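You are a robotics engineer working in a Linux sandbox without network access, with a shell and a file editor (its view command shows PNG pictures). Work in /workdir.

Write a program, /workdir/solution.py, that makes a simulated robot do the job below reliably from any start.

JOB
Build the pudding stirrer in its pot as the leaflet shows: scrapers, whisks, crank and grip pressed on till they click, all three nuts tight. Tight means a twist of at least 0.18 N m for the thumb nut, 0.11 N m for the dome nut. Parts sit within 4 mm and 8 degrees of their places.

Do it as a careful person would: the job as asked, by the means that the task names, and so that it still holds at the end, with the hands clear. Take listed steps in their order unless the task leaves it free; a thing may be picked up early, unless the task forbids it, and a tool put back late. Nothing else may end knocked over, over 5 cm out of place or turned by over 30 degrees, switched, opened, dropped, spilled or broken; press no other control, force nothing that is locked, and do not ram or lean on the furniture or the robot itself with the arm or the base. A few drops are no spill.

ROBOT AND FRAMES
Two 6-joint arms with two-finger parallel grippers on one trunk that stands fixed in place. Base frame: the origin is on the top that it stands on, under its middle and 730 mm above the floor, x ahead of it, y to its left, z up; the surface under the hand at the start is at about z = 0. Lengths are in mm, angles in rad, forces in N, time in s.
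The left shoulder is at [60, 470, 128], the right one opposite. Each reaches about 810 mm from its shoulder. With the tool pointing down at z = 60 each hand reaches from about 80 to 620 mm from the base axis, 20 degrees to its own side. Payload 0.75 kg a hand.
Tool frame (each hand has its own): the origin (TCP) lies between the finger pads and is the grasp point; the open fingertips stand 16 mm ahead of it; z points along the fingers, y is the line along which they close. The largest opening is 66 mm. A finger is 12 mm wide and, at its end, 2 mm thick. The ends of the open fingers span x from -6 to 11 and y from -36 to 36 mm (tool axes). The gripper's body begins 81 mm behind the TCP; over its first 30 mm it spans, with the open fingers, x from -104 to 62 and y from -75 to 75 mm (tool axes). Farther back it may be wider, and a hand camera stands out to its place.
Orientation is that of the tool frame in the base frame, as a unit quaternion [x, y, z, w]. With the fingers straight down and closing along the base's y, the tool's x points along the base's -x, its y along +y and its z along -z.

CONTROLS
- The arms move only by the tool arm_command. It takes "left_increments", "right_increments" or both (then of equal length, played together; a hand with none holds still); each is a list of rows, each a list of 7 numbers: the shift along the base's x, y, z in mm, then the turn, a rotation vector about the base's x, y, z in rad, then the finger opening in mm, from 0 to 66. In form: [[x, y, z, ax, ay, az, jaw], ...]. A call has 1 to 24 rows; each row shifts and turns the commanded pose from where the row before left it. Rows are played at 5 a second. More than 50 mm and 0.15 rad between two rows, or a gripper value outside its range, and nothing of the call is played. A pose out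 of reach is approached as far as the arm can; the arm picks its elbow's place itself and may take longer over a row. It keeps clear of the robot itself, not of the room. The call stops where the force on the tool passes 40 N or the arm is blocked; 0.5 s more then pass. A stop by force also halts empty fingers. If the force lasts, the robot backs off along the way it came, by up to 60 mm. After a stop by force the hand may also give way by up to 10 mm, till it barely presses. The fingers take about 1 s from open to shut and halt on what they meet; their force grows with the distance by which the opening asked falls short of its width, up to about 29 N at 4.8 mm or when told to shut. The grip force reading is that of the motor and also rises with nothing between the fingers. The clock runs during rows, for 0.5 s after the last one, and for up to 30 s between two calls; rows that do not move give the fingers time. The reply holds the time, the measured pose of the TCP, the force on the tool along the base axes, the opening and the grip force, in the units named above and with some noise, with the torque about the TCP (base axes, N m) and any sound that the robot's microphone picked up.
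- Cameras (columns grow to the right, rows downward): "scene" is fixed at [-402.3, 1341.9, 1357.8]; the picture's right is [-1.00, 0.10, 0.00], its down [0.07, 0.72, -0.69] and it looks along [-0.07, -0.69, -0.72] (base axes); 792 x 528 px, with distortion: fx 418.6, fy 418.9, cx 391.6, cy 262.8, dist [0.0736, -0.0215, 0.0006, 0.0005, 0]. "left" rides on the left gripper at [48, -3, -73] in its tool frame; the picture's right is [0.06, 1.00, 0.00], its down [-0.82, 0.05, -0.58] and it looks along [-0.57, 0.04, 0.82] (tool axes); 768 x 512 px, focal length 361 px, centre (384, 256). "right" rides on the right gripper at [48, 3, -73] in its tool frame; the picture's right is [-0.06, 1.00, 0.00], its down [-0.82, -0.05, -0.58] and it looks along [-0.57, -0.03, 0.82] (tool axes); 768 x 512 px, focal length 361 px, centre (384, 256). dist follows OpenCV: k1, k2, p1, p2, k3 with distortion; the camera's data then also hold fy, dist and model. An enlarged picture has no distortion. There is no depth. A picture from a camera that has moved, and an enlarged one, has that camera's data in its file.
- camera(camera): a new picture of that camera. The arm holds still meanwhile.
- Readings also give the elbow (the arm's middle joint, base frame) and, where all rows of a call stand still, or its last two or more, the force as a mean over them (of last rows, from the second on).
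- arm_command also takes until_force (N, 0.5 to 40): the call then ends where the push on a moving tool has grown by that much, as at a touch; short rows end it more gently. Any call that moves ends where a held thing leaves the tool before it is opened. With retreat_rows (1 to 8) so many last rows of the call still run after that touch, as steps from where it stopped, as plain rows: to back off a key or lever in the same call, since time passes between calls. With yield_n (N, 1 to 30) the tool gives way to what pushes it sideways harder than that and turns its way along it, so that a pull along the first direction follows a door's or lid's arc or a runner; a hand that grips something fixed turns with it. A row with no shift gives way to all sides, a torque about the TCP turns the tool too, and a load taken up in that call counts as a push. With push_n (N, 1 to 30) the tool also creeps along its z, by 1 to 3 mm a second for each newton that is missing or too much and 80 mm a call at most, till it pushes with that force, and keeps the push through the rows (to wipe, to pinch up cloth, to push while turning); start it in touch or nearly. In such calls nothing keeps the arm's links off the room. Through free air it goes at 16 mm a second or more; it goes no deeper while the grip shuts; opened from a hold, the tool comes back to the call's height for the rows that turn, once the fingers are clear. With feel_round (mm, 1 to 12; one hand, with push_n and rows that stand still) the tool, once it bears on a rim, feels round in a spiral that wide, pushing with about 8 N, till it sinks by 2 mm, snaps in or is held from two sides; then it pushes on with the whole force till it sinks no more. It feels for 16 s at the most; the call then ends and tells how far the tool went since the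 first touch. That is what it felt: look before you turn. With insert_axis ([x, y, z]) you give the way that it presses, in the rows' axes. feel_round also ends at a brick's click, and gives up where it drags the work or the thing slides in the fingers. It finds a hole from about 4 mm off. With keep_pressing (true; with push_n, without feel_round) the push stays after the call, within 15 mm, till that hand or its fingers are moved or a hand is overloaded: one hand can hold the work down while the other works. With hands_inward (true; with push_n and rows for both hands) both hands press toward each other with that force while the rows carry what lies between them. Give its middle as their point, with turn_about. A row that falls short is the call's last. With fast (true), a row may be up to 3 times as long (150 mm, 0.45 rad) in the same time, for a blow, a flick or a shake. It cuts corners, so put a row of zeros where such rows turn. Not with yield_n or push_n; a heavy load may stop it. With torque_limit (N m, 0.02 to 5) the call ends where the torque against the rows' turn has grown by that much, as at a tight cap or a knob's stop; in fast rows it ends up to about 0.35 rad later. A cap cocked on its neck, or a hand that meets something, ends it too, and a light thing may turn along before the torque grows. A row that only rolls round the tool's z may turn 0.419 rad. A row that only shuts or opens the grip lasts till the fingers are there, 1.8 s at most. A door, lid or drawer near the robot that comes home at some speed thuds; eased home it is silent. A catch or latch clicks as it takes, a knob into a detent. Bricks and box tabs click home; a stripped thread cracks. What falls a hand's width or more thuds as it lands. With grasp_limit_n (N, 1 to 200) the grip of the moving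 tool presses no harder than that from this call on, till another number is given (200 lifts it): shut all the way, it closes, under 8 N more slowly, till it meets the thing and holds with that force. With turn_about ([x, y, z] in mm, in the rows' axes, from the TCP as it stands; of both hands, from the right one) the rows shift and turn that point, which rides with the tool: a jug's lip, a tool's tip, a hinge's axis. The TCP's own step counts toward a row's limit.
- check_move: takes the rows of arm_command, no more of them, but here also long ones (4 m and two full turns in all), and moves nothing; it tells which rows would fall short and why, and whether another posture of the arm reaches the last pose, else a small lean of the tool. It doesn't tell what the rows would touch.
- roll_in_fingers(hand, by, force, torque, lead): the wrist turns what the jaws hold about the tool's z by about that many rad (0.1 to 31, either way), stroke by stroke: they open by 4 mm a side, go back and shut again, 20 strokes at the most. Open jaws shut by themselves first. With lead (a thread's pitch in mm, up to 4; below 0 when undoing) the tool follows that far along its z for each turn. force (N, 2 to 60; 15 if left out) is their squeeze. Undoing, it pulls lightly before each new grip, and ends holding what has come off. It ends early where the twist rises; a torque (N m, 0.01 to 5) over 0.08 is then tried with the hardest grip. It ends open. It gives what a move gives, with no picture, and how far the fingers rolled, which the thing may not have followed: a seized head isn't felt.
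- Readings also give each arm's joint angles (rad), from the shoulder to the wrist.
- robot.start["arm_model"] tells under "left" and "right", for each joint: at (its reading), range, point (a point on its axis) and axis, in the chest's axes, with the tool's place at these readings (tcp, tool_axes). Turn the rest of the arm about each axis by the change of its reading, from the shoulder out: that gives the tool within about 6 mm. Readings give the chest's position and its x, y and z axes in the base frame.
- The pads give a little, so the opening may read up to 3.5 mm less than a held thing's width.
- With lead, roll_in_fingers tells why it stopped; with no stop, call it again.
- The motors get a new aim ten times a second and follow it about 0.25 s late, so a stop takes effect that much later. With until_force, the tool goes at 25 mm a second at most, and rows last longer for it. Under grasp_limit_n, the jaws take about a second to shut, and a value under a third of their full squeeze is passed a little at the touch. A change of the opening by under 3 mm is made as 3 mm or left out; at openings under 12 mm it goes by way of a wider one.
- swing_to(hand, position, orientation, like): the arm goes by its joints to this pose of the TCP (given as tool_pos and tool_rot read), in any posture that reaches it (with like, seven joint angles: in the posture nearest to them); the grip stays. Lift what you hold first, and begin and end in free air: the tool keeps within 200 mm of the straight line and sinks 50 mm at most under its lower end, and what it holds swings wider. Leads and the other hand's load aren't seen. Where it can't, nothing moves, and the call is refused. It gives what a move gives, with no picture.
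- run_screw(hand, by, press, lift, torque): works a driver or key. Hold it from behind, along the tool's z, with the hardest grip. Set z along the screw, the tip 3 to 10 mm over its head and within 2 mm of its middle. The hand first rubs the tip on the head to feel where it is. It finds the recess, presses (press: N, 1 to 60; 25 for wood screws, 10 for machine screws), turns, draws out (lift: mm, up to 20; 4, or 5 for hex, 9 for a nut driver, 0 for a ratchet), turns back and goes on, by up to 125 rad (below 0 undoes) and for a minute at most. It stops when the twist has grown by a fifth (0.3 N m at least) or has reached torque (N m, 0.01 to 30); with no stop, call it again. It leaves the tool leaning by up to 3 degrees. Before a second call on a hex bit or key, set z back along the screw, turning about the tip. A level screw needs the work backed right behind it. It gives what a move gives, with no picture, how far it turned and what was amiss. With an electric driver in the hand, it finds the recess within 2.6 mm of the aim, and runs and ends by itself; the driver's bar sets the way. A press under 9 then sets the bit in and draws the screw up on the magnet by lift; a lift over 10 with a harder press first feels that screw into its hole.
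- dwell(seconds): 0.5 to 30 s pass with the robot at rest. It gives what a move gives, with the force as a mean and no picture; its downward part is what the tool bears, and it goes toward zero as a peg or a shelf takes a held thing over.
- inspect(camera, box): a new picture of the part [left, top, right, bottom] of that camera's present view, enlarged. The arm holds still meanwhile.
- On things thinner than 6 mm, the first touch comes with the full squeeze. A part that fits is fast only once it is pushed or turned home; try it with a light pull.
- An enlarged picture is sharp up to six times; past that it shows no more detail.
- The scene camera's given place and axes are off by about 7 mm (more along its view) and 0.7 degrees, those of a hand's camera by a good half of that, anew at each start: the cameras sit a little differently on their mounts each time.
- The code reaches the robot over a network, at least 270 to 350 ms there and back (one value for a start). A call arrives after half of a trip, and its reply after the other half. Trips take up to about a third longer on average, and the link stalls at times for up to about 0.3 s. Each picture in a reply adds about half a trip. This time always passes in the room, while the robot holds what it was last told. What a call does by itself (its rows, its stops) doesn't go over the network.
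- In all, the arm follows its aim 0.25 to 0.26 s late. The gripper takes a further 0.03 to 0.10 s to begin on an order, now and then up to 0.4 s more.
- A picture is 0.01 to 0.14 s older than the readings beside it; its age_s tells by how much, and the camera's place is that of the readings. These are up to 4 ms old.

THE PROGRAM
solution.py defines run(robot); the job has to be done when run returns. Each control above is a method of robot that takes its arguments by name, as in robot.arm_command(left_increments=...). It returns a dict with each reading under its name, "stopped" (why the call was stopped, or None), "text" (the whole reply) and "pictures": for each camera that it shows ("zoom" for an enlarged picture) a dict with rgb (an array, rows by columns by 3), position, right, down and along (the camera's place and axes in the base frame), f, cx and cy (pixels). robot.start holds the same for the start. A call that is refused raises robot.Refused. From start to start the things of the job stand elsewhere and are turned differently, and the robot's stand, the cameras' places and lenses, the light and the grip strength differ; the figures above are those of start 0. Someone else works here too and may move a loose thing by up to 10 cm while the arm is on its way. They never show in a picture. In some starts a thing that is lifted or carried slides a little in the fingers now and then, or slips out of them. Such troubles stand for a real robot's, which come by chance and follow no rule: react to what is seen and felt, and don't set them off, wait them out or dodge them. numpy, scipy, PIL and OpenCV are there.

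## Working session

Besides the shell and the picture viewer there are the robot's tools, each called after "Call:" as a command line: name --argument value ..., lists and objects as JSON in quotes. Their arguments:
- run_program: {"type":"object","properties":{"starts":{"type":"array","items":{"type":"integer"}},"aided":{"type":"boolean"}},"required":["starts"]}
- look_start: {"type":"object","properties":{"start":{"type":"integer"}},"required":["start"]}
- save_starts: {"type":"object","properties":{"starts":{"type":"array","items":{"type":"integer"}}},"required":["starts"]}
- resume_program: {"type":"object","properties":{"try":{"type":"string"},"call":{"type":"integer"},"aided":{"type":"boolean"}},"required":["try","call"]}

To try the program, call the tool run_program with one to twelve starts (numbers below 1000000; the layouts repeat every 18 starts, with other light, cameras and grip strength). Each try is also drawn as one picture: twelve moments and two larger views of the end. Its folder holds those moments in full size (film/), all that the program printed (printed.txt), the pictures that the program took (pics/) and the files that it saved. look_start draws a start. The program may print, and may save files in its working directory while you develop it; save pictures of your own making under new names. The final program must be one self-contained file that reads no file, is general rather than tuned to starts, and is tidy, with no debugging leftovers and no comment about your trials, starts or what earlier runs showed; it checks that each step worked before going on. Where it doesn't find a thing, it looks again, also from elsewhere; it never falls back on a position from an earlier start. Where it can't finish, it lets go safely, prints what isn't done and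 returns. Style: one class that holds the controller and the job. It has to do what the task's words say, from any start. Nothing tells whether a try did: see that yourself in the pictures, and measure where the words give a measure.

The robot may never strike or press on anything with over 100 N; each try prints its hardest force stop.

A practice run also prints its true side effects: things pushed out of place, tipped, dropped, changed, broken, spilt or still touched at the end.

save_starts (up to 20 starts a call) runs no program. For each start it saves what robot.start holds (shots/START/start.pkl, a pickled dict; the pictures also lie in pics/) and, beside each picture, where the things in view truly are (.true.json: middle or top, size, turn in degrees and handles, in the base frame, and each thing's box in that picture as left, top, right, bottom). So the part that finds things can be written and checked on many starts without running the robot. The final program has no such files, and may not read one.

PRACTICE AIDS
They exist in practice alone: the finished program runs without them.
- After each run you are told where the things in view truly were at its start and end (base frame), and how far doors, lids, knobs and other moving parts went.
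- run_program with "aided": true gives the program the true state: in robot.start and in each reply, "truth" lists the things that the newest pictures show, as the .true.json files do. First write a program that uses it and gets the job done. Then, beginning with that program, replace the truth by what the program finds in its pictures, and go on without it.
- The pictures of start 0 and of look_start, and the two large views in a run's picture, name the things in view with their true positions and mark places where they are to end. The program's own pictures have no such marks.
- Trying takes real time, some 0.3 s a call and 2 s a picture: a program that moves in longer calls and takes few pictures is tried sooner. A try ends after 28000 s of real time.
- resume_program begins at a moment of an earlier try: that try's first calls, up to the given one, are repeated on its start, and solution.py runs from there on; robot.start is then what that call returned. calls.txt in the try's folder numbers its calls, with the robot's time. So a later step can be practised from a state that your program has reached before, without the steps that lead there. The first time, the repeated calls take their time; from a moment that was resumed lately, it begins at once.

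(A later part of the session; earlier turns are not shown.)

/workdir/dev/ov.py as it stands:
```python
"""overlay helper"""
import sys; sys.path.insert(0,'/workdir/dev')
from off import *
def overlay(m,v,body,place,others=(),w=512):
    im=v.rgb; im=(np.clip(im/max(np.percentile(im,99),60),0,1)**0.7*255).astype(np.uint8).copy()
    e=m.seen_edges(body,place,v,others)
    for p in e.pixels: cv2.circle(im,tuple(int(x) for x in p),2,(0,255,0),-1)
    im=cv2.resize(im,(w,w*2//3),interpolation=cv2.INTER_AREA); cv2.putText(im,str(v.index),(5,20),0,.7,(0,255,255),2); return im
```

```bash
cd /workdir && cat src/10_calibration* && cat /tmp/f2.py && cat dev/cal.py
```

```text
# ---------------------------------------------------------------- pictures

def lens(view):
    return np.array([[view.f, 0, view.centre[0]], [0, view.f, view.centre[1]], [0, 0, 1]])


def project(view, points):
    """Pixels of base-frame points."""
    local = apply(inverse(view.pose), points)
    return view.f * local[..., :2] / np.maximum(local[..., 2:], 1.0) + view.centre


def rays(view, pixels):
    """Base-frame directions through pixels."""
    flat = (np.asarray(pixels, float) - view.centre) / view.f
    return unit(np.concatenate([flat, np.ones_like(flat[..., :1])], -1) @ view.pose[:3, :3].T)


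def onto_level(view, pixels, height):
    """Where the rays through pixels meet a level plane."""
    along, origin = rays(view, pixels), view.pose[:3, 3]
    return origin + along * ((height - origin[2]) / np.minimum(along[..., 2], -1e-3))[..., None]


def plane_to_pixels(view, plane):
    """The homography from a plane's x and y to a picture."""
    return lens(view) @ (inverse(view.pose) @ plane)[:3, [0, 1, 3]]


# ---------------------------------------------------------------- calibration on the leaflet

def print_features(view, plane=None):
    """Features of a picture, taken from a square-on view of the plane where one is given."""
    grey = cv2.cvtColor(view.rgb, cv2.COLOR_RGB2GRAY)
    to_pixels = np.eye(3)
    if plane is not None:
        to_pixels = plane_to_pixels(view, plane) @ np.array([[0.7, 0, -280], [0, 0.7, -210], [0, 0, 1]])
        grey = cv2.warpPerspective(grey, to_pixels, (800, 600), flags=cv2.INTER_CUBIC | cv2.WARP_INVERSE_MAP)
    grey = cv2.convertScaleAbs(grey, alpha=200 / max(np.percentile(grey, 95), 20))
    keys, descriptors = cv2.SIFT_create(1000, contrastThreshold=0.02,
                                        enable_precise_upscale=True).detectAndCompute(grey, None)
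    spots = np.array([key.pt for key in keys]).reshape(-1, 2)
    pixels = np.c_[spots, np.ones(len(spots))] @ to_pixels.T
    return SimpleNamespace(spots=spots, pixels=pixels[:, :2] / pixels[:, 2:], descriptors=descriptors)


def match_print(first, second, most=60):
    """Pixel pairs that show the same spots of one flat print in two pictures."""
    none = np.zeros((0, 2)), np.zeros((0, 2))
    if min(len(first.spots), len(second.spots)) < 30:
        return none
    matches = cv2.BFMatcher().knnMatch(first.descriptors, second.descriptors, k=2)
    a, b = np.array([(best.queryIdx, best.trainIdx) for best, second_best in matches
                     if best.distance < 0.7 * second_best.distance], int).reshape(-1, 2).T
    moved = norm(first.pixels[a] - second.pixels[b]) > 3
    a, b = a[moved], b[moved]
    agree = cv2.findHomography(first.spots[a], second.spots[b], cv2.RANSAC, 1.2)[1] if len(a) >= 25 else None
    if agree is None or agree.sum() < 25:
        return none
    kept = np.random.default_rng(0).permutation(np.flatnonzero(agree))[:most]
    return first.pixels[a[kept]], second.pixels[b[kept]]


def locate_print(first, second):
    """The plane of the print that two pictures share, its z pointing away from them; or None."""
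    a, b = match_print(print_features(first), print_features(second), 400)
    if len(a) < 40:
        return None
    cameras = [lens(view) @ inverse(view.pose)[:3] for view in (first, second)]
    points = cv2.triangulatePoints(*cameras, a.T, b.T)
    points = (points[:3] / points[3]).T
    middle = np.percentile(points, [5, 95], axis=0).mean(0)
    normal = np.linalg.svd(points - points.mean(0), full_matrices=False)[2][2]
    normal *= np.sign(normal @ (middle - first.pose[:3, 3]))
    across = unit(np.cross(normal, Z))
    return pose(middle, np.c_[across, np.cross(normal, across), normal])


def told_joints(arm, camera, near):
    """The motor angles at which the robot tells this pose for an arm's camera, given angles near them."""
    camera = pose(camera[:3, 3] - arm.bias[:3]) @ turn(-arm.bias[3:]) @ pose(rotation=camera[:3, :3])
    joints = solve_chain(arm.side, inverse(arm.shoulder) @ camera @ inverse(arm.given_mount))
    return near if joints is None else near + wrap(joints - near)


def fit_mount(arm, views):
    """The poses told for a camera are off by a little in base axes: tells that bias and the mount that they imply."""
    scale, noise = np.array([3, 3, 3, 0.002, 0.002, 0.002] * 2), np.repeat([0.2, 0.0007], 3)

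    def misfit(guess):
        bias, change = (guess * scale).reshape(2, 6)
        cameras = [(read_tool(arm, view.read) @ arm.given_mount @ nudge(change), view.told) for view in views]
        gaps = [np.r_[(told - camera)[:3, 3], rotation_between(camera, told)] - bias for camera, told in cameras]
        return np.r_[(gaps / noise).ravel(), guess]

    bias, change = (least_squares(misfit, np.zeros(12), loss="soft_l1", f_scale=1.5).x * scale).reshape(2, 6)
    return bias, arm.given_mount @ nudge(change)


ARM_PRIOR = np.r_[np.radians([2, 1, 1, 4, 2, 2.5]), [3] * 3, np.radians([0.4] * 3), [2] * 3, np.radians([0.15] * 3)]


def adjusted(arm, errors):
    """An arm with errors of its joints, its camera's mount and its base put in."""
    return SimpleNamespace(side=arm.side, offset=errors[:6], mount=arm.given_mount @ nudge(errors[6:12]),
                           base=arm.shoulder @ nudge(errors[12:]))


def fit_arms(arms, views, pairs, plane):
    """The arms' errors that make all pictures agree on the print, and what misfit is left."""
    index = np.concatenate([np.tile([i, j], (len(a), 1)) for (i, j), (a, _) in pairs.items()])
    first, second = (np.concatenate([pair[k] for pair in pairs.values()]) for k in (0, 1))
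    first = np.c_[first, np.ones(len(first))]
    scale = np.r_[ARM_PRIOR, ARM_PRIOR, 100, 0.3, 0.3]
    postures = [told_joints(arms[view.hand], view.told, view.read) for view in views]

    def misfit(guess):
        errors = guess * scale
        models = {hand: adjusted(arms[hand], part) for hand, part in zip(HANDS, errors[:-3].reshape(2, -1))}
        sheet = plane @ nudge((0, 0, *errors[-3:], 0))
        maps = np.array([lens(view) @ (inverse(true_tool(models[view.hand], joints) @ models[view.hand].mount)
                                       @ sheet)[:3, [0, 1, 3]] for view, joints in zip(views, postures)])
        on_sheet = np.einsum("nij,nj->ni", np.linalg.inv(maps)[index[:, 0]], first)
        seen = np.einsum("nij,nj->ni", maps[index[:, 1]], on_sheet)
        return seen[:, :2] / seen[:, 2:] - second

    guess, weight = np.zeros(len(scale)), np.full(len(first), 0.1)
    for tolerance in (8.0, 2.0, 0.8, 0.6):
        guess = least_squares(lambda g: np.r_[(misfit(g) * weight[:, None]).ravel(), g], guess,
                              method="lm", x_scale=1.0, xtol=1e-3, ftol=1e-3).x
        left = norm(misfit(guess))
        weight = 0.7 / np.sqrt(1 + (left / tolerance) ** 2)
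    return dict(zip(HANDS, (guess * scale)[:-3].reshape(2, -1))), np.median(left)


import sys; sys.path.insert(0,'/workdir/dev')
from ov import *
from scipy.optimize import minimize
from scipy import ndimage
m=module(); np.set_printoptions(precision=2,suppress=True,linewidth=200); D=pickle.load(open('/tmp/fing.pkl','rb'))
S=0.105
px=np.array([(388,150),(402,240),(275,555),(0,353),(320,298),(205,555),(110,455)])/2.8+(120,130)-.32
_,_,E,M,f,c=D[0]; v=types.SimpleNamespace(pose=M,f=f,centre=c); r=m.rays(v,px); o=M[:3,3]
n=np.array([0,-1,S]); t=(33+S*16-n@o)/(r@n); P=(o+t[:,None]*r)[:,[0,2]]; print(P)
LINES=[(0,1),(1,2),(0,3),(4,5),(4,6)]
def pts(P):
    p=np.vstack([np.linspace(P[a],P[b],30)[2:-2] for a,b in LINES]); y=33+S*(16-p[:,1]); return np.vstack([np.c_[p[:,0],s*y,p[:,1]] for s in(1,-1)])
Es=[[ndimage.gaussian_filter(np.minimum(d[2],1.5),s) for s in (6,3,1.2)] for d in D]
def score(k,P,dt,l):
    _,_,_,M,f,c=D[k]; p=m.project(types.SimpleNamespace(pose=m.pose(dt)@M,f=f,centre=c),pts(P)); return ndimage.map_coordinates(Es[k][l],p.T[::-1],order=1).mean()
T=np.zeros((len(D),3))
for it in range(3):
    for k in range(len(D)):
        for l in (0,1,2)[(it>0)*2:]: T[k]=minimize(lambda d:-score(k,P,d,l),T[k],method='Nelder-Mead',options=dict(xatol=.01,initial_simplex=T[k]+np.vstack([np.zeros(3),np.eye(3)])*.6)).x
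    mean=T.mean(0); P=P-mean[[0,2]]; T[:,[0,2]]-=mean[[0,2]]
    P=minimize(lambda p:-sum(score(k,p.reshape(-1,2),T[k],2) for k in range(len(D)))+.002*((p-P.ravel())**2).sum(),P.ravel(),method='L-BFGS-B',options=dict(eps=.01,maxiter=30)).x.reshape(-1,2)
for k,d in enumerate(D): print(d[0][-8:],d[1],'leaflet',d[3][:3,3],'fingers-leaflet',T[k],'%.2f'%score(k,P,T[k],2))
print(P,T.std(0),T.mean(0), np.mean([d[3][:3,3]*(1,1 if d[1]=='right' else -1,1) for d in D],0))
"""offline calibration data: caldata(m,run) -> arms, views, pairs, plane (cached)"""
import sys; sys.path.insert(0,'/workdir/dev')
from off import *
def caldata(m,run):
    f='/tmp/cal_'+os.path.basename(run)+'.pkl'
    if os.path.exists(f): return pickle.load(open(f,'rb'))
    L,_=load(run); b=m.StirrerBuilder(Fake(L[0][2])); V=[v for v in views(run)[:26]]
    for v in V:
        b.take_readings([l[2] for l in L[:v.call+1] if 'left_joint angles' in l[2]][-1])
        if not hasattr(v,'told'): v.told=b.camera_pose(L[v.call][2]['pictures'][v.hand]); v.read=b.arms[v.hand].joints
    plane=m.locate_print(*V[:2]); V=V[2:]
    for h,a in b.arms.items(): a.bias,a.given_mount=m.fit_mount(a,[v for v in V if v.hand==h])
    F=[m.print_features(v,plane) for v in V]
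    pairs={(i,j):m.match_print(F[i],F[j]) for i,j in m.combinations(range(24),2) if j-i in (1,2,4,7,11,16)}
    pairs={k:p for k,p in pairs.items() if len(p[0])}
    V=[types.SimpleNamespace(**{k:getattr(v,k) for k in('hand','f','centre','told','read')}) for v in V]
    out=(b.arms,V,pairs,plane); pickle.dump(out,open(f,'wb')); return out
```

```bash
cd /workdir && cat src/00_geometry.py src/50_controller.py
```

```text
"""Builds the pudding stirrer in its pot with two soft arms and their hand cameras.

The arms are first calibrated against the printed leaflet. Parts are then found and
measured by fitting their outlines to pictures, stood upright where they lie otherwise,
and fitted in the leaflet's order. Every step is checked before the next one begins.
Lengths are in mm, angles in rad; a pose is a 4 x 4 matrix in the base frame.
"""
import re
from dataclasses import dataclass
from functools import lru_cache
from itertools import combinations, product
from types import SimpleNamespace

import cv2
import numpy as np
from scipy import ndimage
from scipy.optimize import least_squares
from scipy.spatial.transform import Rotation

# ---------------------------------------------------------------- poses

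X, Y, Z = np.eye(3)


def pose(position=(0, 0, 0), rotation=None):
    matrix = np.eye(4)
    matrix[:3, 3] = position
    if rotation is not None:
        matrix[:3, :3] = rotation
    return matrix


def shift(x=0.0, y=0.0, z=0.0):
    return pose((x, y, z))


def turn(vector):
    """The pose that turns about the origin by a rotation vector."""
    return pose(rotation=cv2.Rodrigues(np.asarray(vector, float))[0])


def nudge(step):
    """The pose for three shifts followed by three turns."""
    return pose(step[:3], cv2.Rodrigues(np.asarray(step[3:], float))[0])


def inverse(matrix):
    rotation = matrix[:3, :3].T
    return pose(-rotation @ matrix[:3, 3], rotation)


def apply(matrix, points):
    return np.asarray(points, float) @ matrix[:3, :3].T + matrix[:3, 3]


def rotation_between(first, second):
    """The rotation vector, in base axes, that leads from one pose to the other."""
    return Rotation.from_matrix(second[:3, :3] @ first[:3, :3].T).as_rotvec()


def norm(vectors):
    return np.linalg.norm(vectors, axis=-1)


def unit(vectors):
    vectors = np.asarray(vectors, float)
    return vectors / np.maximum(norm(vectors), 1e-9)[..., None]


def wrap(angle, period=2 * np.pi):
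    return (angle + period / 2) % period - period / 2


def heading(vector):
    return np.arctan2(vector[1], vector[0])


def angle_between(first, second):
    return np.arccos(np.clip(unit(first) @ unit(second), -1, 1))


def swing(first, second):
    """The least turn that takes one direction into another."""
    return turn(unit(np.cross(first, second)) * angle_between(first, second))


def about(point, motion):
    """A turn about a point instead of the origin."""
    return pose(point) @ motion @ pose(-np.asarray(point))


def level(angle):
    """The level unit vector with this heading."""
    return np.array([np.cos(angle), np.sin(angle), 0.0])


def tool_pose(position, yaw, lean=0.0):
    """A tool that points down, its camera looking toward yaw; lean lifts the fingers that way."""
    return pose(position) @ turn(yaw * Z) @ turn((np.pi - lean) * Y)


# ---------------------------------------------------------------- arms

HANDS = ("left", "right")
OTHER = {"left": "right", "right": "left"}
ELBOW_SET, UPPER_ARM, FOREARM, HAND_LENGTH = 59.55, 300.0, 300.0, 199.8
JOINT_LOW = np.array([-2.9, -1.7, 0.45, -2.8, 0.25, -2.93])
JOINT_HIGH = np.array([2.9, 1.14, 2.75, 2.8, 2.1, 2.93])
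FRICTION_BAND = np.array([2.5, 12.0, 6.0, 2.5, 3.0, 2.5]) / 1000
WRIST_FRICTION = 0.09
JOINT_STIFFNESS = np.array([250, 480, 420, 100, 100, 20]) * 1000.0
PITCH_JOINTS = np.array([0, 1, 1, 0, 1, 0])
STROKE = np.array([8, 14, 18, -14, -24, 14]) / 1000
JOINT_STEP = np.array([0.08, 0.07, 0.09, 0.14, 0.14, 0.14])
SHOULDER = np.eye(6)[1]
OPEN, FREE_AIR = 66.0, 22.0
PICTURE, FOCAL = np.array([768, 512]), 361.4


def chain(side, joints):
    """The tool's pose from the shoulder, and each joint's point and axis."""
    links = ((0, 0, 0), (0, 0, 0), (ELBOW_SET, 0, UPPER_ARM), (0, 0, FOREARM), (0, 0, 0), (0, 0, 0))
    axes = (-side * Z, Y, Y, -side * Z, Y, -side * Z)
    frame, lines = np.eye(4), []
    for link, axis, angle in zip(links, axes, joints):
        frame = frame @ nudge((*link, *axis * angle))
        lines.append((frame[:3, 3], frame[:3, :3] @ axis))
    return frame @ shift(z=HAND_LENGTH), np.array(lines)


def jacobian(side, joints, point=None):
    """How a point that rides on the tool shifts, and how the tool turns, with each joint."""
    tool, lines = chain(side, joints)
    point = tool[:3, 3] if point is None else apply(tool, point)
    return np.vstack([np.cross(lines[:, 1], point - lines[:, 0]).T, lines[:, 1].T])


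def solve_chain(side, tool):
    """The elbow-up joint angles for a tool pose from the shoulder; None beyond reach."""
    wrist = tool[:3, 3] - HAND_LENGTH * tool[:3, 2]
    reach, upper, bend = norm(wrist), np.hypot(ELBOW_SET, UPPER_ARM), np.arctan2(ELBOW_SET, UPPER_ARM)
    cosine = (reach ** 2 - upper ** 2 - FOREARM ** 2) / (2 * upper * FOREARM)
    if abs(cosine) > 1:
        return None
    elbow = np.arccos(cosine)
    shoulder = (np.arctan2(norm(wrist[:2]), wrist[2]) - bend
                - np.arctan2(FOREARM * np.sin(elbow), upper + FOREARM * cosine))
    waist = heading(wrist)
    rest = (turn(waist * Z) @ turn((shoulder + elbow + bend) * Y))[:3, :3].T @ tool[:3, :3]
    return np.array([-side * waist, shoulder, elbow + bend, -side * heading(rest[:, 2]),
                     np.arccos(np.clip(rest[2, 2], -1, 1)), -side * np.arctan2(rest[2, 1], -rest[2, 0])])


def true_tool(arm, joints):
    """Where the tool really is when the motors read these angles."""
    return arm.base @ chain(arm.side, joints + arm.offset)[0]


def read_tool(arm, joints):
    """Where the robot takes the tool to be when the motors read these angles."""
    return arm.shoulder @ chain(arm.side, joints)[0]


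def joints_for(arm, tool):
    """The motor angles that really put the tool at a pose; None outside the joints' ranges."""
    joints = solve_chain(arm.side, inverse(arm.base) @ tool)
    if joints is None:
        return None
    both = np.array([joints, joints - arm.offset])
    return both[1] if (both > JOINT_LOW).all() and (both < JOINT_HIGH).all() else None


def easy(joints):
    """Whether there is a posture, and it is neither at full stretch nor bent or wound up at the wrist."""
    return joints is not None and joints[2] > 0.6 and joints[4] < 2.05 and abs(joints[5]) < 2.2


def strain(joints):
    """How awkward a posture is: it grows near full stretch and near the joints' limits."""
    near = np.minimum(joints - JOINT_LOW, JOINT_HIGH - joints)
    return (np.maximum(1 - near / (0.5, 0.3, 0.55, 0.6, 0.15, 0.7), 0) ** 2).sum() * 3 + 0.05 * abs(joints[5])


# ---------------------------------------------------------------- the controller and the job

ATTEMPTS = 5


class Trouble(Exception):
    """A step did not work out."""


@dataclass(eq=False)
class Part:
    """A part as it was last seen; once it is fitted, it has a base and a seat on that."""
    kind: str
    place: np.ndarray
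    base: object = None
    seat: np.ndarray = None


class StirrerBuilder:
    """Drives the robot and builds the stirrer."""

    def __init__(self, robot):
        self.robot = robot
        self.arms = {}
        for hand, side in zip(HANDS, (1, -1)):
            shoulder = pose(np.add(robot.start["arm_model"][hand]["point"][1], robot.start["chest position"]))
            self.arms[hand] = SimpleNamespace(side=side, shoulder=shoulder, base=shoulder, offset=np.zeros(6),
                                              bias=np.zeros(6), lead=np.zeros(6), axis=-Z, jaw=OPEN, held=None,
                                              parked=False)
        self.parts, self.supports, self.fixtures, self.stands = [], [], [], []
        self.random, self.clicked, self.mishaps = np.random.default_rng(0), False, 0
        self.take_readings(robot.start)
        for hand, arm in self.arms.items():
            arm.given_mount = inverse(read_tool(arm, arm.joints)) @ self.camera_pose(robot.start["pictures"][hand])
            arm.mount = arm.given_mount

    def note(self, text):
        print(f"{self.reply['clock']:6.0f} s  {text}")

    # ------------------------------------------------------------ readings and pictures

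    def take_readings(self, reply):
        """Keep a reply; the coarse joint angles are sharpened with the finer tool position."""
        self.reply = reply
        self.clicked |= any(line.startswith("heard") and ("snap" in line or "click" in line)
                            for line in reply["text"].splitlines())
        for hand, arm in self.arms.items():
            joints = np.delete(reply[hand + "_joint angles"], 2)
            tool = read_tool(arm, joints)
            told = pose(reply[hand + "_tool_pos"], Rotation.from_quat(reply[hand + "_tool_rot"]).as_matrix())
            weight = np.r_[[1 / 0.1] * 3, [1 / 0.001] * 3]
            gap = np.r_[told[:3, 3] - tool[:3, 3], rotation_between(tool, told)]
            system = np.vstack([jacobian(arm.side, joints) * weight[:, None], np.eye(6) / 0.0006])
            arm.joints = joints + np.linalg.lstsq(system, np.r_[gap * weight, np.zeros(6)], rcond=None)[0]
            arm.width = reply[hand + "_width"]
            arm.force = np.array(reply[hand + "_wrist_force"], float)

    def tool(self, hand):
        return true_tool(self.arms[hand], self.arms[hand].joints)

    @staticmethod
    def camera_pose(picture):
        left, _, right = np.linalg.svd(np.c_[picture["right"], picture["down"], picture["along"]])
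        return pose(picture["position"], left @ right)

    def photograph(self, hand, box=None):
        """A picture of a hand's camera, or an enlarged part of it, with its calibrated pose."""
        if box is None:
            picture = self.robot.camera(camera=hand)["pictures"][hand]
        else:
            picture = self.robot.inspect(camera=hand, box=[int(edge) for edge in box])["pictures"]["zoom"]
        arm, told = self.arms[hand], self.camera_pose(picture)
        tool = true_tool(arm, told_joints(arm, told, arm.joints))
        return SimpleNamespace(hand=hand, rgb=picture["rgb"], f=picture["f"], told=told, read=arm.joints, tool=tool,
                               centre=np.array([picture["cx"], picture["cy"]]) - 0.5, pose=tool @ arm.mount,
                               fingers=[(fingers(round(each.width)), tool if each is arm else self.tool(name))
                                        for name, each in self.arms.items()])

    # ------------------------------------------------------------ motion

    def reaches(self, hand, *tools):
        return all(joints_for(self.arms[hand], tool) is not None for tool in tools)

    def posture(self, hand, tool):
        joints = joints_for(self.arms[hand], tool)
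        if joints is None:
            raise Trouble(f"the {hand} hand cannot reach {np.round(tool[:3, 3])}")
        return joints

    def straight_path(self, hand, goal, step, start=None):
        """Joint angles along a straight line to a tool pose, one set for each row."""
        arm, end = self.arms[hand], self.posture(hand, goal)
        start = arm.joints if start is None else start
        origin = true_tool(arm, start)[:3, 3]
        count = int(np.ceil(max(norm(goal[:3, 3] - origin) / step, np.abs(end - start).max() / 0.12, 0.01)))
        path = []
        for share in np.arange(1, count + 1) / count:
            swung = start + share * (end - start)
            between = pose(origin + share * (goal[:3, 3] - origin), true_tool(arm, swung)[:3, :3])
            joints = solve_chain(arm.side, inverse(arm.base) @ between)
            path.append(swung if joints is None else swung + wrap(joints - arm.offset - swung))
        return path

    def order(self, hand, rows, **options):
        """Send rows to an arm, keep track of the axis that they command, and notice a knock or a lost part."""
        arm = self.arms[hand]
        for first in range(0, len(rows), 24):
            batch = [[*np.array(row, float).tolist(), float(arm.jaw)] for row in rows[first:first + 24]]
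            self.take_readings(self.robot.arm_command(**{hand + "_increments": batch}, **options))
            stopped, read = self.reply["stopped"] or "", read_tool(arm, arm.joints)[:3, 2]
            last = re.search(r"row (\d+)", stopped)
            for row in batch[:int(last[1]) - 1] if last else batch:
                arm.axis = apply(turn(row[3:6]), arm.axis)
            if "measured one" in stopped or angle_between(arm.axis, read) > 0.08:
                arm.axis = read
            if stopped:
                arm.lead = np.zeros(6)
            if arm.held and (arm.width < 3 or "left the tool" in stopped):
                part, arm.held = arm.held, None
                part.place = self.tool(hand) @ arm.hold
                part.place = shift(z=-afloat(part.kind, part.place, self.supports)) @ part.place
                raise Trouble(f"the {part.kind} has slipped out of the fingers")
            if stopped and not options:
                raise Trouble(stopped)
            if stopped:
                return False
        return True

    def play(self, hand, path, rest=0, relax=False, **options):
        """Run a joint path. Each joint's command leads by its friction band, so that it follows at once."""
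        arm = self.arms[hand]
        lead, run, arm.parked = arm.lead, np.zeros(6), False
        last, command, rows = arm.joints, read_tool(arm, arm.joints + lead), []
        aims = []
        for joints in path:
            run = np.where(run * (joints - last) >= 0, run, 0) + joints - last
            lead = np.where(np.abs(run) > 0.0012, np.sign(run) * FRICTION_BAND, lead)
            aims.append(joints + lead)
            last = joints
        if relax:
            lead = lead * PITCH_JOINTS
            aims.append(last + lead)
        for aim in (read_tool(arm, joints) for joints in aims):
            row = np.r_[aim[:3, 3] - command[:3, 3], rotation_between(command, aim)]
            pieces = int(max(norm(row[:3]) / 49.5, norm(row[3:]) / 0.148)) + 1
            rows += [row / pieces] * pieces
            command = aim
        if self.order(hand, rows + [np.zeros(6)] * rest, **options):
            slack = np.clip(lead + last - arm.joints, -FRICTION_BAND, FRICTION_BAND)
            arm.lead = np.where(np.abs(run) > 0.006, lead, slack)

    def move(self, hand, *goals, step=45.0, rest=0, **options):
        """Move along straight lines through tool poses."""
        path = []
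        for goal in goals:
            path += self.straight_path(hand, goal, step, path[-1] if path else None)
        self.play(hand, path, rest, **options)

    def settle(self, hand, goal, point=(0, 0, 0), across=0.35, height=1.0, tries=6):
        """Bring a point on the tool to its place; tells how far sideways it is left off.

        Every try comes down along the same short stroke, so friction does the same each time.
        Where the hand comes to bear on something, it aims a little higher.
        """
        arm, highest = self.arms[hand], goal[2, 3] + 5.5
        for attempt in range(tries):
            end = self.posture(hand, goal)
            self.play(hand, [end - share * STROKE for share in (1, 1, 0.6, 0.25, 0)], relax=True)
            tool = self.tool(hand)
            gap, twist = apply(goal, point) - apply(tool, point), rotation_between(tool, goal)
            if norm(gap[:2]) < across and abs(gap[2]) < height and norm(twist) < 0.015:
                break
            bears = arm.force[2] > 7 and gap[2] < -0.5
            arm.lead = arm.lead + (1 if bears else attempt / (attempt + 1)) * (end - arm.joints)
            goal = shift(z=1.5 - gap[2]) @ goal if bears else goal
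            if goal[2, 3] > highest:
                raise Trouble(f"something is in the way of the {hand} hand")
        return norm(gap[:2])

    def slacken(self, hand):
        """Take the lead off the joints, so that the hand does not creep on when it is shaken."""
        arm = self.arms[hand]
        self.order(hand, [-jacobian(arm.side, arm.joints) @ arm.lead])
        arm.lead = np.zeros(6)

    def set_jaw(self, hand, opening):
        self.arms[hand].jaw = min(opening, OPEN)
        self.order(hand, [np.zeros(6)])

    # ------------------------------------------------------------ calibration

    def looking_at(self, hand, target, eye, roll=0.0, row=170):
        """The tool pose that puts the camera at eye and shows target in a row of the picture."""
        mount = self.arms[hand].mount
        sight = unit(mount[:3, :3] @ (0, (row - 256) / 361, 1))
        along = unit(np.subtract(target, eye))
        yaw = heading(along)
        lean = np.arccos(-along[2]) - np.arctan2(-sight[0], sight[2])
        rotation = (turn(roll * along) @ tool_pose((0, 0, 0), yaw, lean))[:3, :3]
        return pose(eye - rotation @ mount[:3, 3], rotation)

    def find_leaflet(self):
        """The leaflet's plane, from two pictures taken side by side."""
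        for hand, aim in (("left", 0.0), ("right", 0.0), ("left", 250.0), ("right", -250.0)):
            side, views = self.arms[hand].side, []
            for y in (170 * side, 90 * side):
                self.move(hand, self.looking_at(hand, (620, aim, 130), np.array([270, y, 310]), row=130), rest=1)
                views.append(self.photograph(hand))
            plane = locate_print(*views)
            if plane is not None and 0.2 < -plane[2, 2] < 0.9:
                return hand, plane
            self.park(hand)
        raise Trouble("the leaflet is not to be seen")

    def calibration_poses(self, hand, plane):
        """Reachable poses high over the table that see the leaflet with very different joint angles."""
        arm, random, found = self.arms[hand], self.random, []
        while len(found) < 150:
            eye = random.uniform((150, -60, 230), (430, 380, 420)) * (1, arm.side, 1)
            tool = self.looking_at(hand, plane[:3, 3], eye, random.uniform(-1.5, 1.5), random.uniform(90, 400))
            joints = joints_for(arm, tool)
            if (joints is not None and tool[2, 3] > 210 and tool[0, 3] < 450 and -tool[2, 2] > 0.35
                    and unit(plane[:3, 3] - eye) @ plane[:3, 2] > 0.65 and 0.5 < joints[4] < 2.0):
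                found.append((joints, tool))
        chosen = [0]
        spread = np.array([joints for joints, _ in found])
        spread /= spread.std(0)
        while len(chosen) < 12:
            chosen.append(np.argmax(norm(spread[:, None] - spread[chosen]).min(1)))
        return [tool for _, tool in sorted((found[k] for k in chosen), key=lambda item: item[0][5])]

    def calibrate(self):
        """Measure the errors of the joints' readings and of the cameras' mounts."""
        self.park("right")
        for _ in range(3):
            first, plane = self.find_leaflet()
            views = []
            for hand in (first, OTHER[first]):
                for tool in self.calibration_poses(hand, plane):
                    self.move(hand, tool, rest=2)
                    views.append(self.photograph(hand))
                self.park(hand)
                arm = self.arms[hand]
                arm.bias, arm.given_mount = fit_mount(arm, [view for view in views if view.hand == hand])
            features = [print_features(view, plane) for view in views]
            pairs = {(i, j): match_print(features[i], features[j])
                     for i, j in combinations(range(len(views)), 2) if j - i in (1, 2, 4, 7, 11, 16)}
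            pairs = {key: pair for key, pair in pairs.items() if len(pair[0])}
            if len(pairs) >= 40:
                errors, misfit = fit_arms(self.arms, views, pairs, plane)
                self.note(f"calibrated on {len(pairs)} pairs of pictures to {misfit:.2f} px")
                if misfit < 1.0:
                    for hand, arm in self.arms.items():
                        vars(arm).update(vars(adjusted(arm, errors[hand])))
                    return plane
        raise Trouble("the arms could not be calibrated on the leaflet")
```

```bash
cd /workdir && cat src/30_fitting.py; cat dev/off.py; cat dev/tools.py
```

```text
# ---------------------------------------------------------------- fitting shapes to pictures

# How far a pose may be off: three shifts, then three turns.
LOOSE, STANDING = (20, 20, 20, 0.5, 0.5, 0.5), (10, 10, 1.5, 0.015, 0.015, 0.2)
UNMOVED, THREADED = (1, 1, 1, 0.02, 0.02, 0.02), (2, 2, 1, 0.005, 0.005, 0.001)
HELD, STILL = (2.5, 1.2, 1.5, 0.02, 0.12, 0.06), (0.1, 0.1, 0.1, 0.002, 0.002, 0.002)
RESTING, SLIPPED = (10, 10, 4, 0.2, 0.2, 0.2), (3, 2, 3, 0.15, 0.25, 0.1)
LIKELY, SURE = 0.38, 0.55


def prepared(view):
    """The picture as smoothed log brightness, and the edge strength that stands out from its grain."""
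    if not hasattr(view, "tones"):
        view.tones = cv2.GaussianBlur(np.log(view.rgb.astype(np.float32) + 20), (0, 0), 1.0)
        view.grain = max(3.0 * np.median(norm(np.diff(view.tones[::4], axis=1))), 0.02)
    return view.tones


def sample(image, pixels):
    pixels = pixels.astype(np.float32)
    return cv2.remap(image, pixels[..., 0], pixels[..., 1], cv2.INTER_LINEAR, borderMode=cv2.BORDER_REPLICATE)


def seen_edges(body, place, view, others=(), most=350):
    """The edge points of a placed body that a picture shows, with their pixels and normals there."""
    eye = view.pose[:3, 3]
    own_eye = apply(inverse(place), eye)
    facing = np.einsum("nkj,nj->nk", body.normals, own_eye - body.points) > 0
    chosen = np.flatnonzero((facing[:, 0] != facing[:, 1]) | (facing[:, 0] & body.sharp))
    pixels = project(view, apply(place, body.points[chosen]))
    chosen = chosen[((pixels > 3) & (pixels < PICTURE - 4)).all(1)]
    chosen = chosen[::len(chosen) // most + 1]
    for other, there in ((body, place), *others, *view.fingers):
        back = inverse(there)
        chosen = chosen[~hidden_by(other, apply(back @ place, body.points[chosen]), apply(back, eye))]
    points = apply(place, body.points[chosen])
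    pixels = project(view, points)
    along = project(view, points + 0.1 * body.tangents[chosen] @ place[:3, :3].T) - pixels
    scale = view.f / np.maximum(apply(inverse(view.pose), points)[:, 2], 1.0)
    return SimpleNamespace(points=points, pixels=pixels, normals=unit(along)[:, ::-1] * (1, -1), scale=scale,
                           weights=body.lengths[chosen] * norm(along) / (0.1 * scale), chosen=chosen)


def edge_candidates(view, edges, span):
    """Offsets and strengths of the picture's edges across each edge point."""
    steps = np.arange(-span, span + 1.0)
    across = edges.pixels[:, None] + steps[:, None] * edges.normals[:, None]
    aside = edges.normals[:, None, ::-1] * (2.0, -2.0)
    profile = sum(sample(prepared(view), across + side * aside) for side in (-1, 0, 1)) / 3
    slope = norm(profile[:, 2:] - profile[:, :-2]) / 2
    before, here, after = slope[:, :-2], slope[:, 1:-1], slope[:, 2:]
    peak = (here > before) & (here >= after)
    offsets = steps[2:-2] + peak * 0.5 * (after - before) / np.maximum(2 * here - before - after, 1e-9)
    return offsets, peak * here ** 2 / (here ** 2 + view.grain ** 2)


def fit_shape(body, place, views, others=(), reach=3.0, play=LOOSE, axes=None):
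    """Refine a pose on the pictures' edges; returns it with the share of edges that agree.

    play is how far the pose is expected to be off, along and about the given axes. Each
    picture may also slide a little, for what the calibration leaves over.
    """
    axes = np.eye(3) if axes is None else axes[:3, :3]
    stiffness = np.r_[1 / np.array(play, float) ** 2, np.full(2 * len(views), 1 / 0.25 ** 2)]
    total, score = np.zeros(len(stiffness)), 0.0
    for width in [reach / 1.8 ** k for k in range(9) if reach / 1.8 ** k > 0.3] + [0.22, 0.18]:
        middle, blocks = apply(place, body.middle), []
        for k, view in enumerate(views):
            edges = seen_edges(body, place, view, others)
            if len(edges.points) < 5:
                continue
            sight = edges.points - view.pose[:3, 3]
            normal = unit(np.cross(sight, edges.normals[:, ::-1] * (1, -1) @ view.pose[:3, :2].T))
            normal *= np.sign((normal * (edges.normals @ view.pose[:3, :2].T)).sum(1))[:, None]
            per_mm = ((project(view, edges.points + 0.1 * normal) - edges.pixels) * edges.normals).sum(1) / 0.1
            spread = np.maximum(width, 0.9 / per_mm)
            offsets, strengths = edge_candidates(view, edges, int(np.median(per_mm * (2.5 * spread + 0.6))) + 3)
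            rows = np.zeros((len(normal), len(total)))
            rows[:, :6] = np.c_[normal @ axes, np.cross(edges.points - middle, normal) @ axes]
            rows[:, 6 + 2 * k:8 + 2 * k] = edges.normals
            blocks.append((rows, offsets / per_mm[:, None], strengths, spread, edges.weights / edges.weights.sum()))
        if not blocks:
            return place, 0.0
        total_before, step = np.r_[total[:6], np.zeros(len(total) - 6)], np.r_[np.zeros(6), total[6:]]
        for _ in range(4):
            system, pull, scores = np.diag(stiffness), -stiffness * total_before, []
            for rows, offsets, strengths, spread, weights in blocks:
                likely = strengths * np.exp(-0.5 * ((offsets - (rows @ step)[:, None]) / spread[:, None]) ** 2)
                best = likely.argmax(1)[:, None]
                likely, offset = (np.take_along_axis(values, best, 1)[:, 0] for values in (likely, offsets))
                weight = 40 * weights * likely / (likely + 0.25) / spread ** 2
                system, pull = system + rows.T @ (rows * weight[:, None]), pull + rows.T @ (weight * offset)
                scores.append(weights @ likely)
            step, score = np.linalg.solve(system, pull), np.sum(scores) / len(views)
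        total = total_before + step
        place = pose(axes @ step[:3]) @ about(middle, turn(axes @ step[3:6])) @ place
    return place, score


"""offline helper: builds a controller at a moment of a run without a robot"""
import sys,pickle,os,types
sys.path.insert(0,'/workdir/dev')
from tools import *
def module():
    m=types.ModuleType('sol'); sys.modules['sol']=m
    src=''.join(open(f).read() for f in sorted(glob.glob('/workdir/src/*.py')))+'\n\n'+open('/workdir/dev/devlog.py').read()
    open('/tmp/sol_off.py','w').write(src)
    exec(compile(src,'/tmp/sol_off.py','exec'),vars(m)); return m
class Fake:
    class Refused(Exception): pass
    def __init__(s,start): s.start=start
def at(run,ck,call=None,m=None):
    m=m or module(); L,_=load(run)
    b=m.StirrerBuilder(Fake(dict(L[0][2],pictures={h:dict(position=[0,0,0],right=[1,0,0],down=[0,1,0],along=[0,0,1]) for h in ('left','right')})))
    m.restore(b,pickle.load(open(f'{run}/ck_{ck}.pkl','rb')))
    if call:
        r=[l[2] for l in L[:call+1] if 'left_joint angles' in l[2]][-1]; b.take_readings(r)
    b.note=lambda *t:print(*t)
    return b,m,L
def layout(m,s):
    """uncalibrated controller with the true parts of a saved start"""
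    st=pickle.load(open(f'/workdir/shots/{s}/start.pkl','rb')); b=m.StirrerBuilder(Fake(st))
    T=json.load(open(f'/workdir/shots/{s}/pics/000_scene.true.json'))['things']
    b.parts=[m.Part(m.NAMES[t['name']],m.true_guesses(t)[0]) for t in T if t['name'] in m.NAMES]
    b.y0=b.the('paddle').place[1,3]-275
    n=np.array([.866,0,-.5]); a=m.unit(np.cross(n,m.Z)); b.plane=m.pose((637,b.y0,133),np.c_[a,np.cross(n,a),n]); m.true_fixtures(b)
    return b
def pviews(m,run):
    V={}
    for v in views(run):
        v.fingers=[(m.fingers(w),T) for w,T in v.grips]; V[v.index]=v
    return V
import re
def fits(run,kind,n=3):
    """(call, view indices, score, position, tilt, yaw) of logged fits"""
    out={}
    for l in open(run+'/out.txt'):
        g=re.match(r'\[(\d+) \d+s\]\s+fit %s \[([\d, ]+)\] (\S+) at \[([^\]]+)\].* tilt (\S+) yaw (\S+)'%kind,l)
        if g and len(g[2].split(','))==n:
            k=tuple(map(int,g[2].split(','))); e=(int(g[1]),k,float(g[3]),np.array(g[4].split(),float),float(g[5]),float(g[6]))
            if k not in out or e[2]>out[k][2]: out[k]=e
    return list(out.values())
import pickle, glob, numpy as np, cv2, json
from PIL import Image
from scipy.spatial.transform import Rotation as Rot
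np.set_printoptions(precision=2,suppress=True,linewidth=180)
def load(run):
    L=[]
    with open(f'{run}/log.pkl','rb') as f:
        while True:
            try: L.append(pickle.load(f))
            except EOFError: break
    files=sorted([x for x in glob.glob(f'{run}/pics/*.png') if not x.split('/')[-1].startswith('000_')],key=lambda x:int(x.split('/')[-1].split('_')[0]))
    pics=[]
    k=max(len(files)-sum(len(l[2]['pictures']) for l in L if l[0]!='start'),0)
    for i,(n,kw,r,tag) in enumerate(L):
        if n=='start': 
            continue
        for c,p in r['pictures'].items():
            p['file']=files[k]; k+=1; p['call']=i; p['tag']=tag; p['r']=r; p['hand']=kw.get('camera'); p['kind']=c
            pics.append(p)
    return L,pics
def rgb(p): return np.array(Image.open(p['file']).convert('RGB'))
def camT(p):
    R=np.stack([p['right'],p['down'],p['along']],1); U,_,V=np.linalg.svd(R)
    return U@V,np.array(p['position'],float)
def montage(ims,cols,out,size=None):
    ims=[Image.fromarray(m) if isinstance(m,np.ndarray) else m for m in ims]
    if size: ims=[m.resize(size,Image.LANCZOS) for m in ims]
    w,h=ims[0].size
    W=Image.new('RGB',(w*cols,h*((len(ims)+cols-1)//cols)))
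    for i,m in enumerate(ims): W.paste(m,((i%cols)*w,(i//cols)*h))
    W.save(out)
from types import SimpleNamespace
def views(run):
    files=sorted([x for x in glob.glob(f'{run}/pics/*.png') if not x.split('/')[-1].startswith('000_')],key=lambda x:int(x.split('/')[-1].split('_')[0]))
    while files and 'scene' in files[-1]: files.pop()
    V=[]
    with open(f'{run}/views.pkl','rb') as f:
        while True:
            try: d=pickle.load(f)
            except EOFError: break
            V.append(View(**d))
    k=max(len(files)-V[-1].index-1,0) if V else 0
    for v in V: v.file=files[v.index+k] if v.index+k<len(files) else None
    return V
class View(SimpleNamespace):
    @property
    def rgb(s):
        if '_rgb' not in vars(s): s._rgb=np.array(Image.open(s.file).convert('RGB'))
        return s._rgb
def ortho(v,plane,xr,yr,s=4,grid=10,gain=1,gamma=1):
    """picture on a plane (pose; x right, y down), with mm grid"""
    K=np.array([[v.f,0,v.centre[0]],[0,v.f,v.centre[1]],[0,0,1]])
    H=K@(np.linalg.inv(v.pose)@plane)[:3,[0,1,3]]@np.array([[1/s,0,xr[0]],[0,1/s,yr[0]],[0,0,1]])
    im=cv2.warpPerspective(v.rgb,H,(int((xr[1]-xr[0])*s),int((yr[1]-yr[0])*s)),flags=cv2.INTER_CUBIC|cv2.WARP_INVERSE_MAP)
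    im=(np.clip(im/255*gain,0,1)**gamma*255).astype(np.uint8); o=im.copy()
    for x in range(int(np.ceil(xr[0]/grid))*grid,int(xr[1]),grid):
        u=int(round((x-xr[0])*s)); cv2.line(o,(u,0),(u,o.shape[0]),(0,255,255) if x else (255,0,0),1); cv2.putText(im,str(x),(u+1,10),0,.33,(255,255,0))
    for y in range(int(np.ceil(yr[0]/grid))*grid,int(yr[1]),grid):
        u=int(round((y-yr[0])*s)); cv2.line(o,(0,u),(o.shape[1],u),(0,255,255) if y else (255,0,0),1); cv2.putText(im,str(y),(1,u-1),0,.33,(255,255,0))
    return cv2.addWeighted(im,.75,o,.25,0)
```

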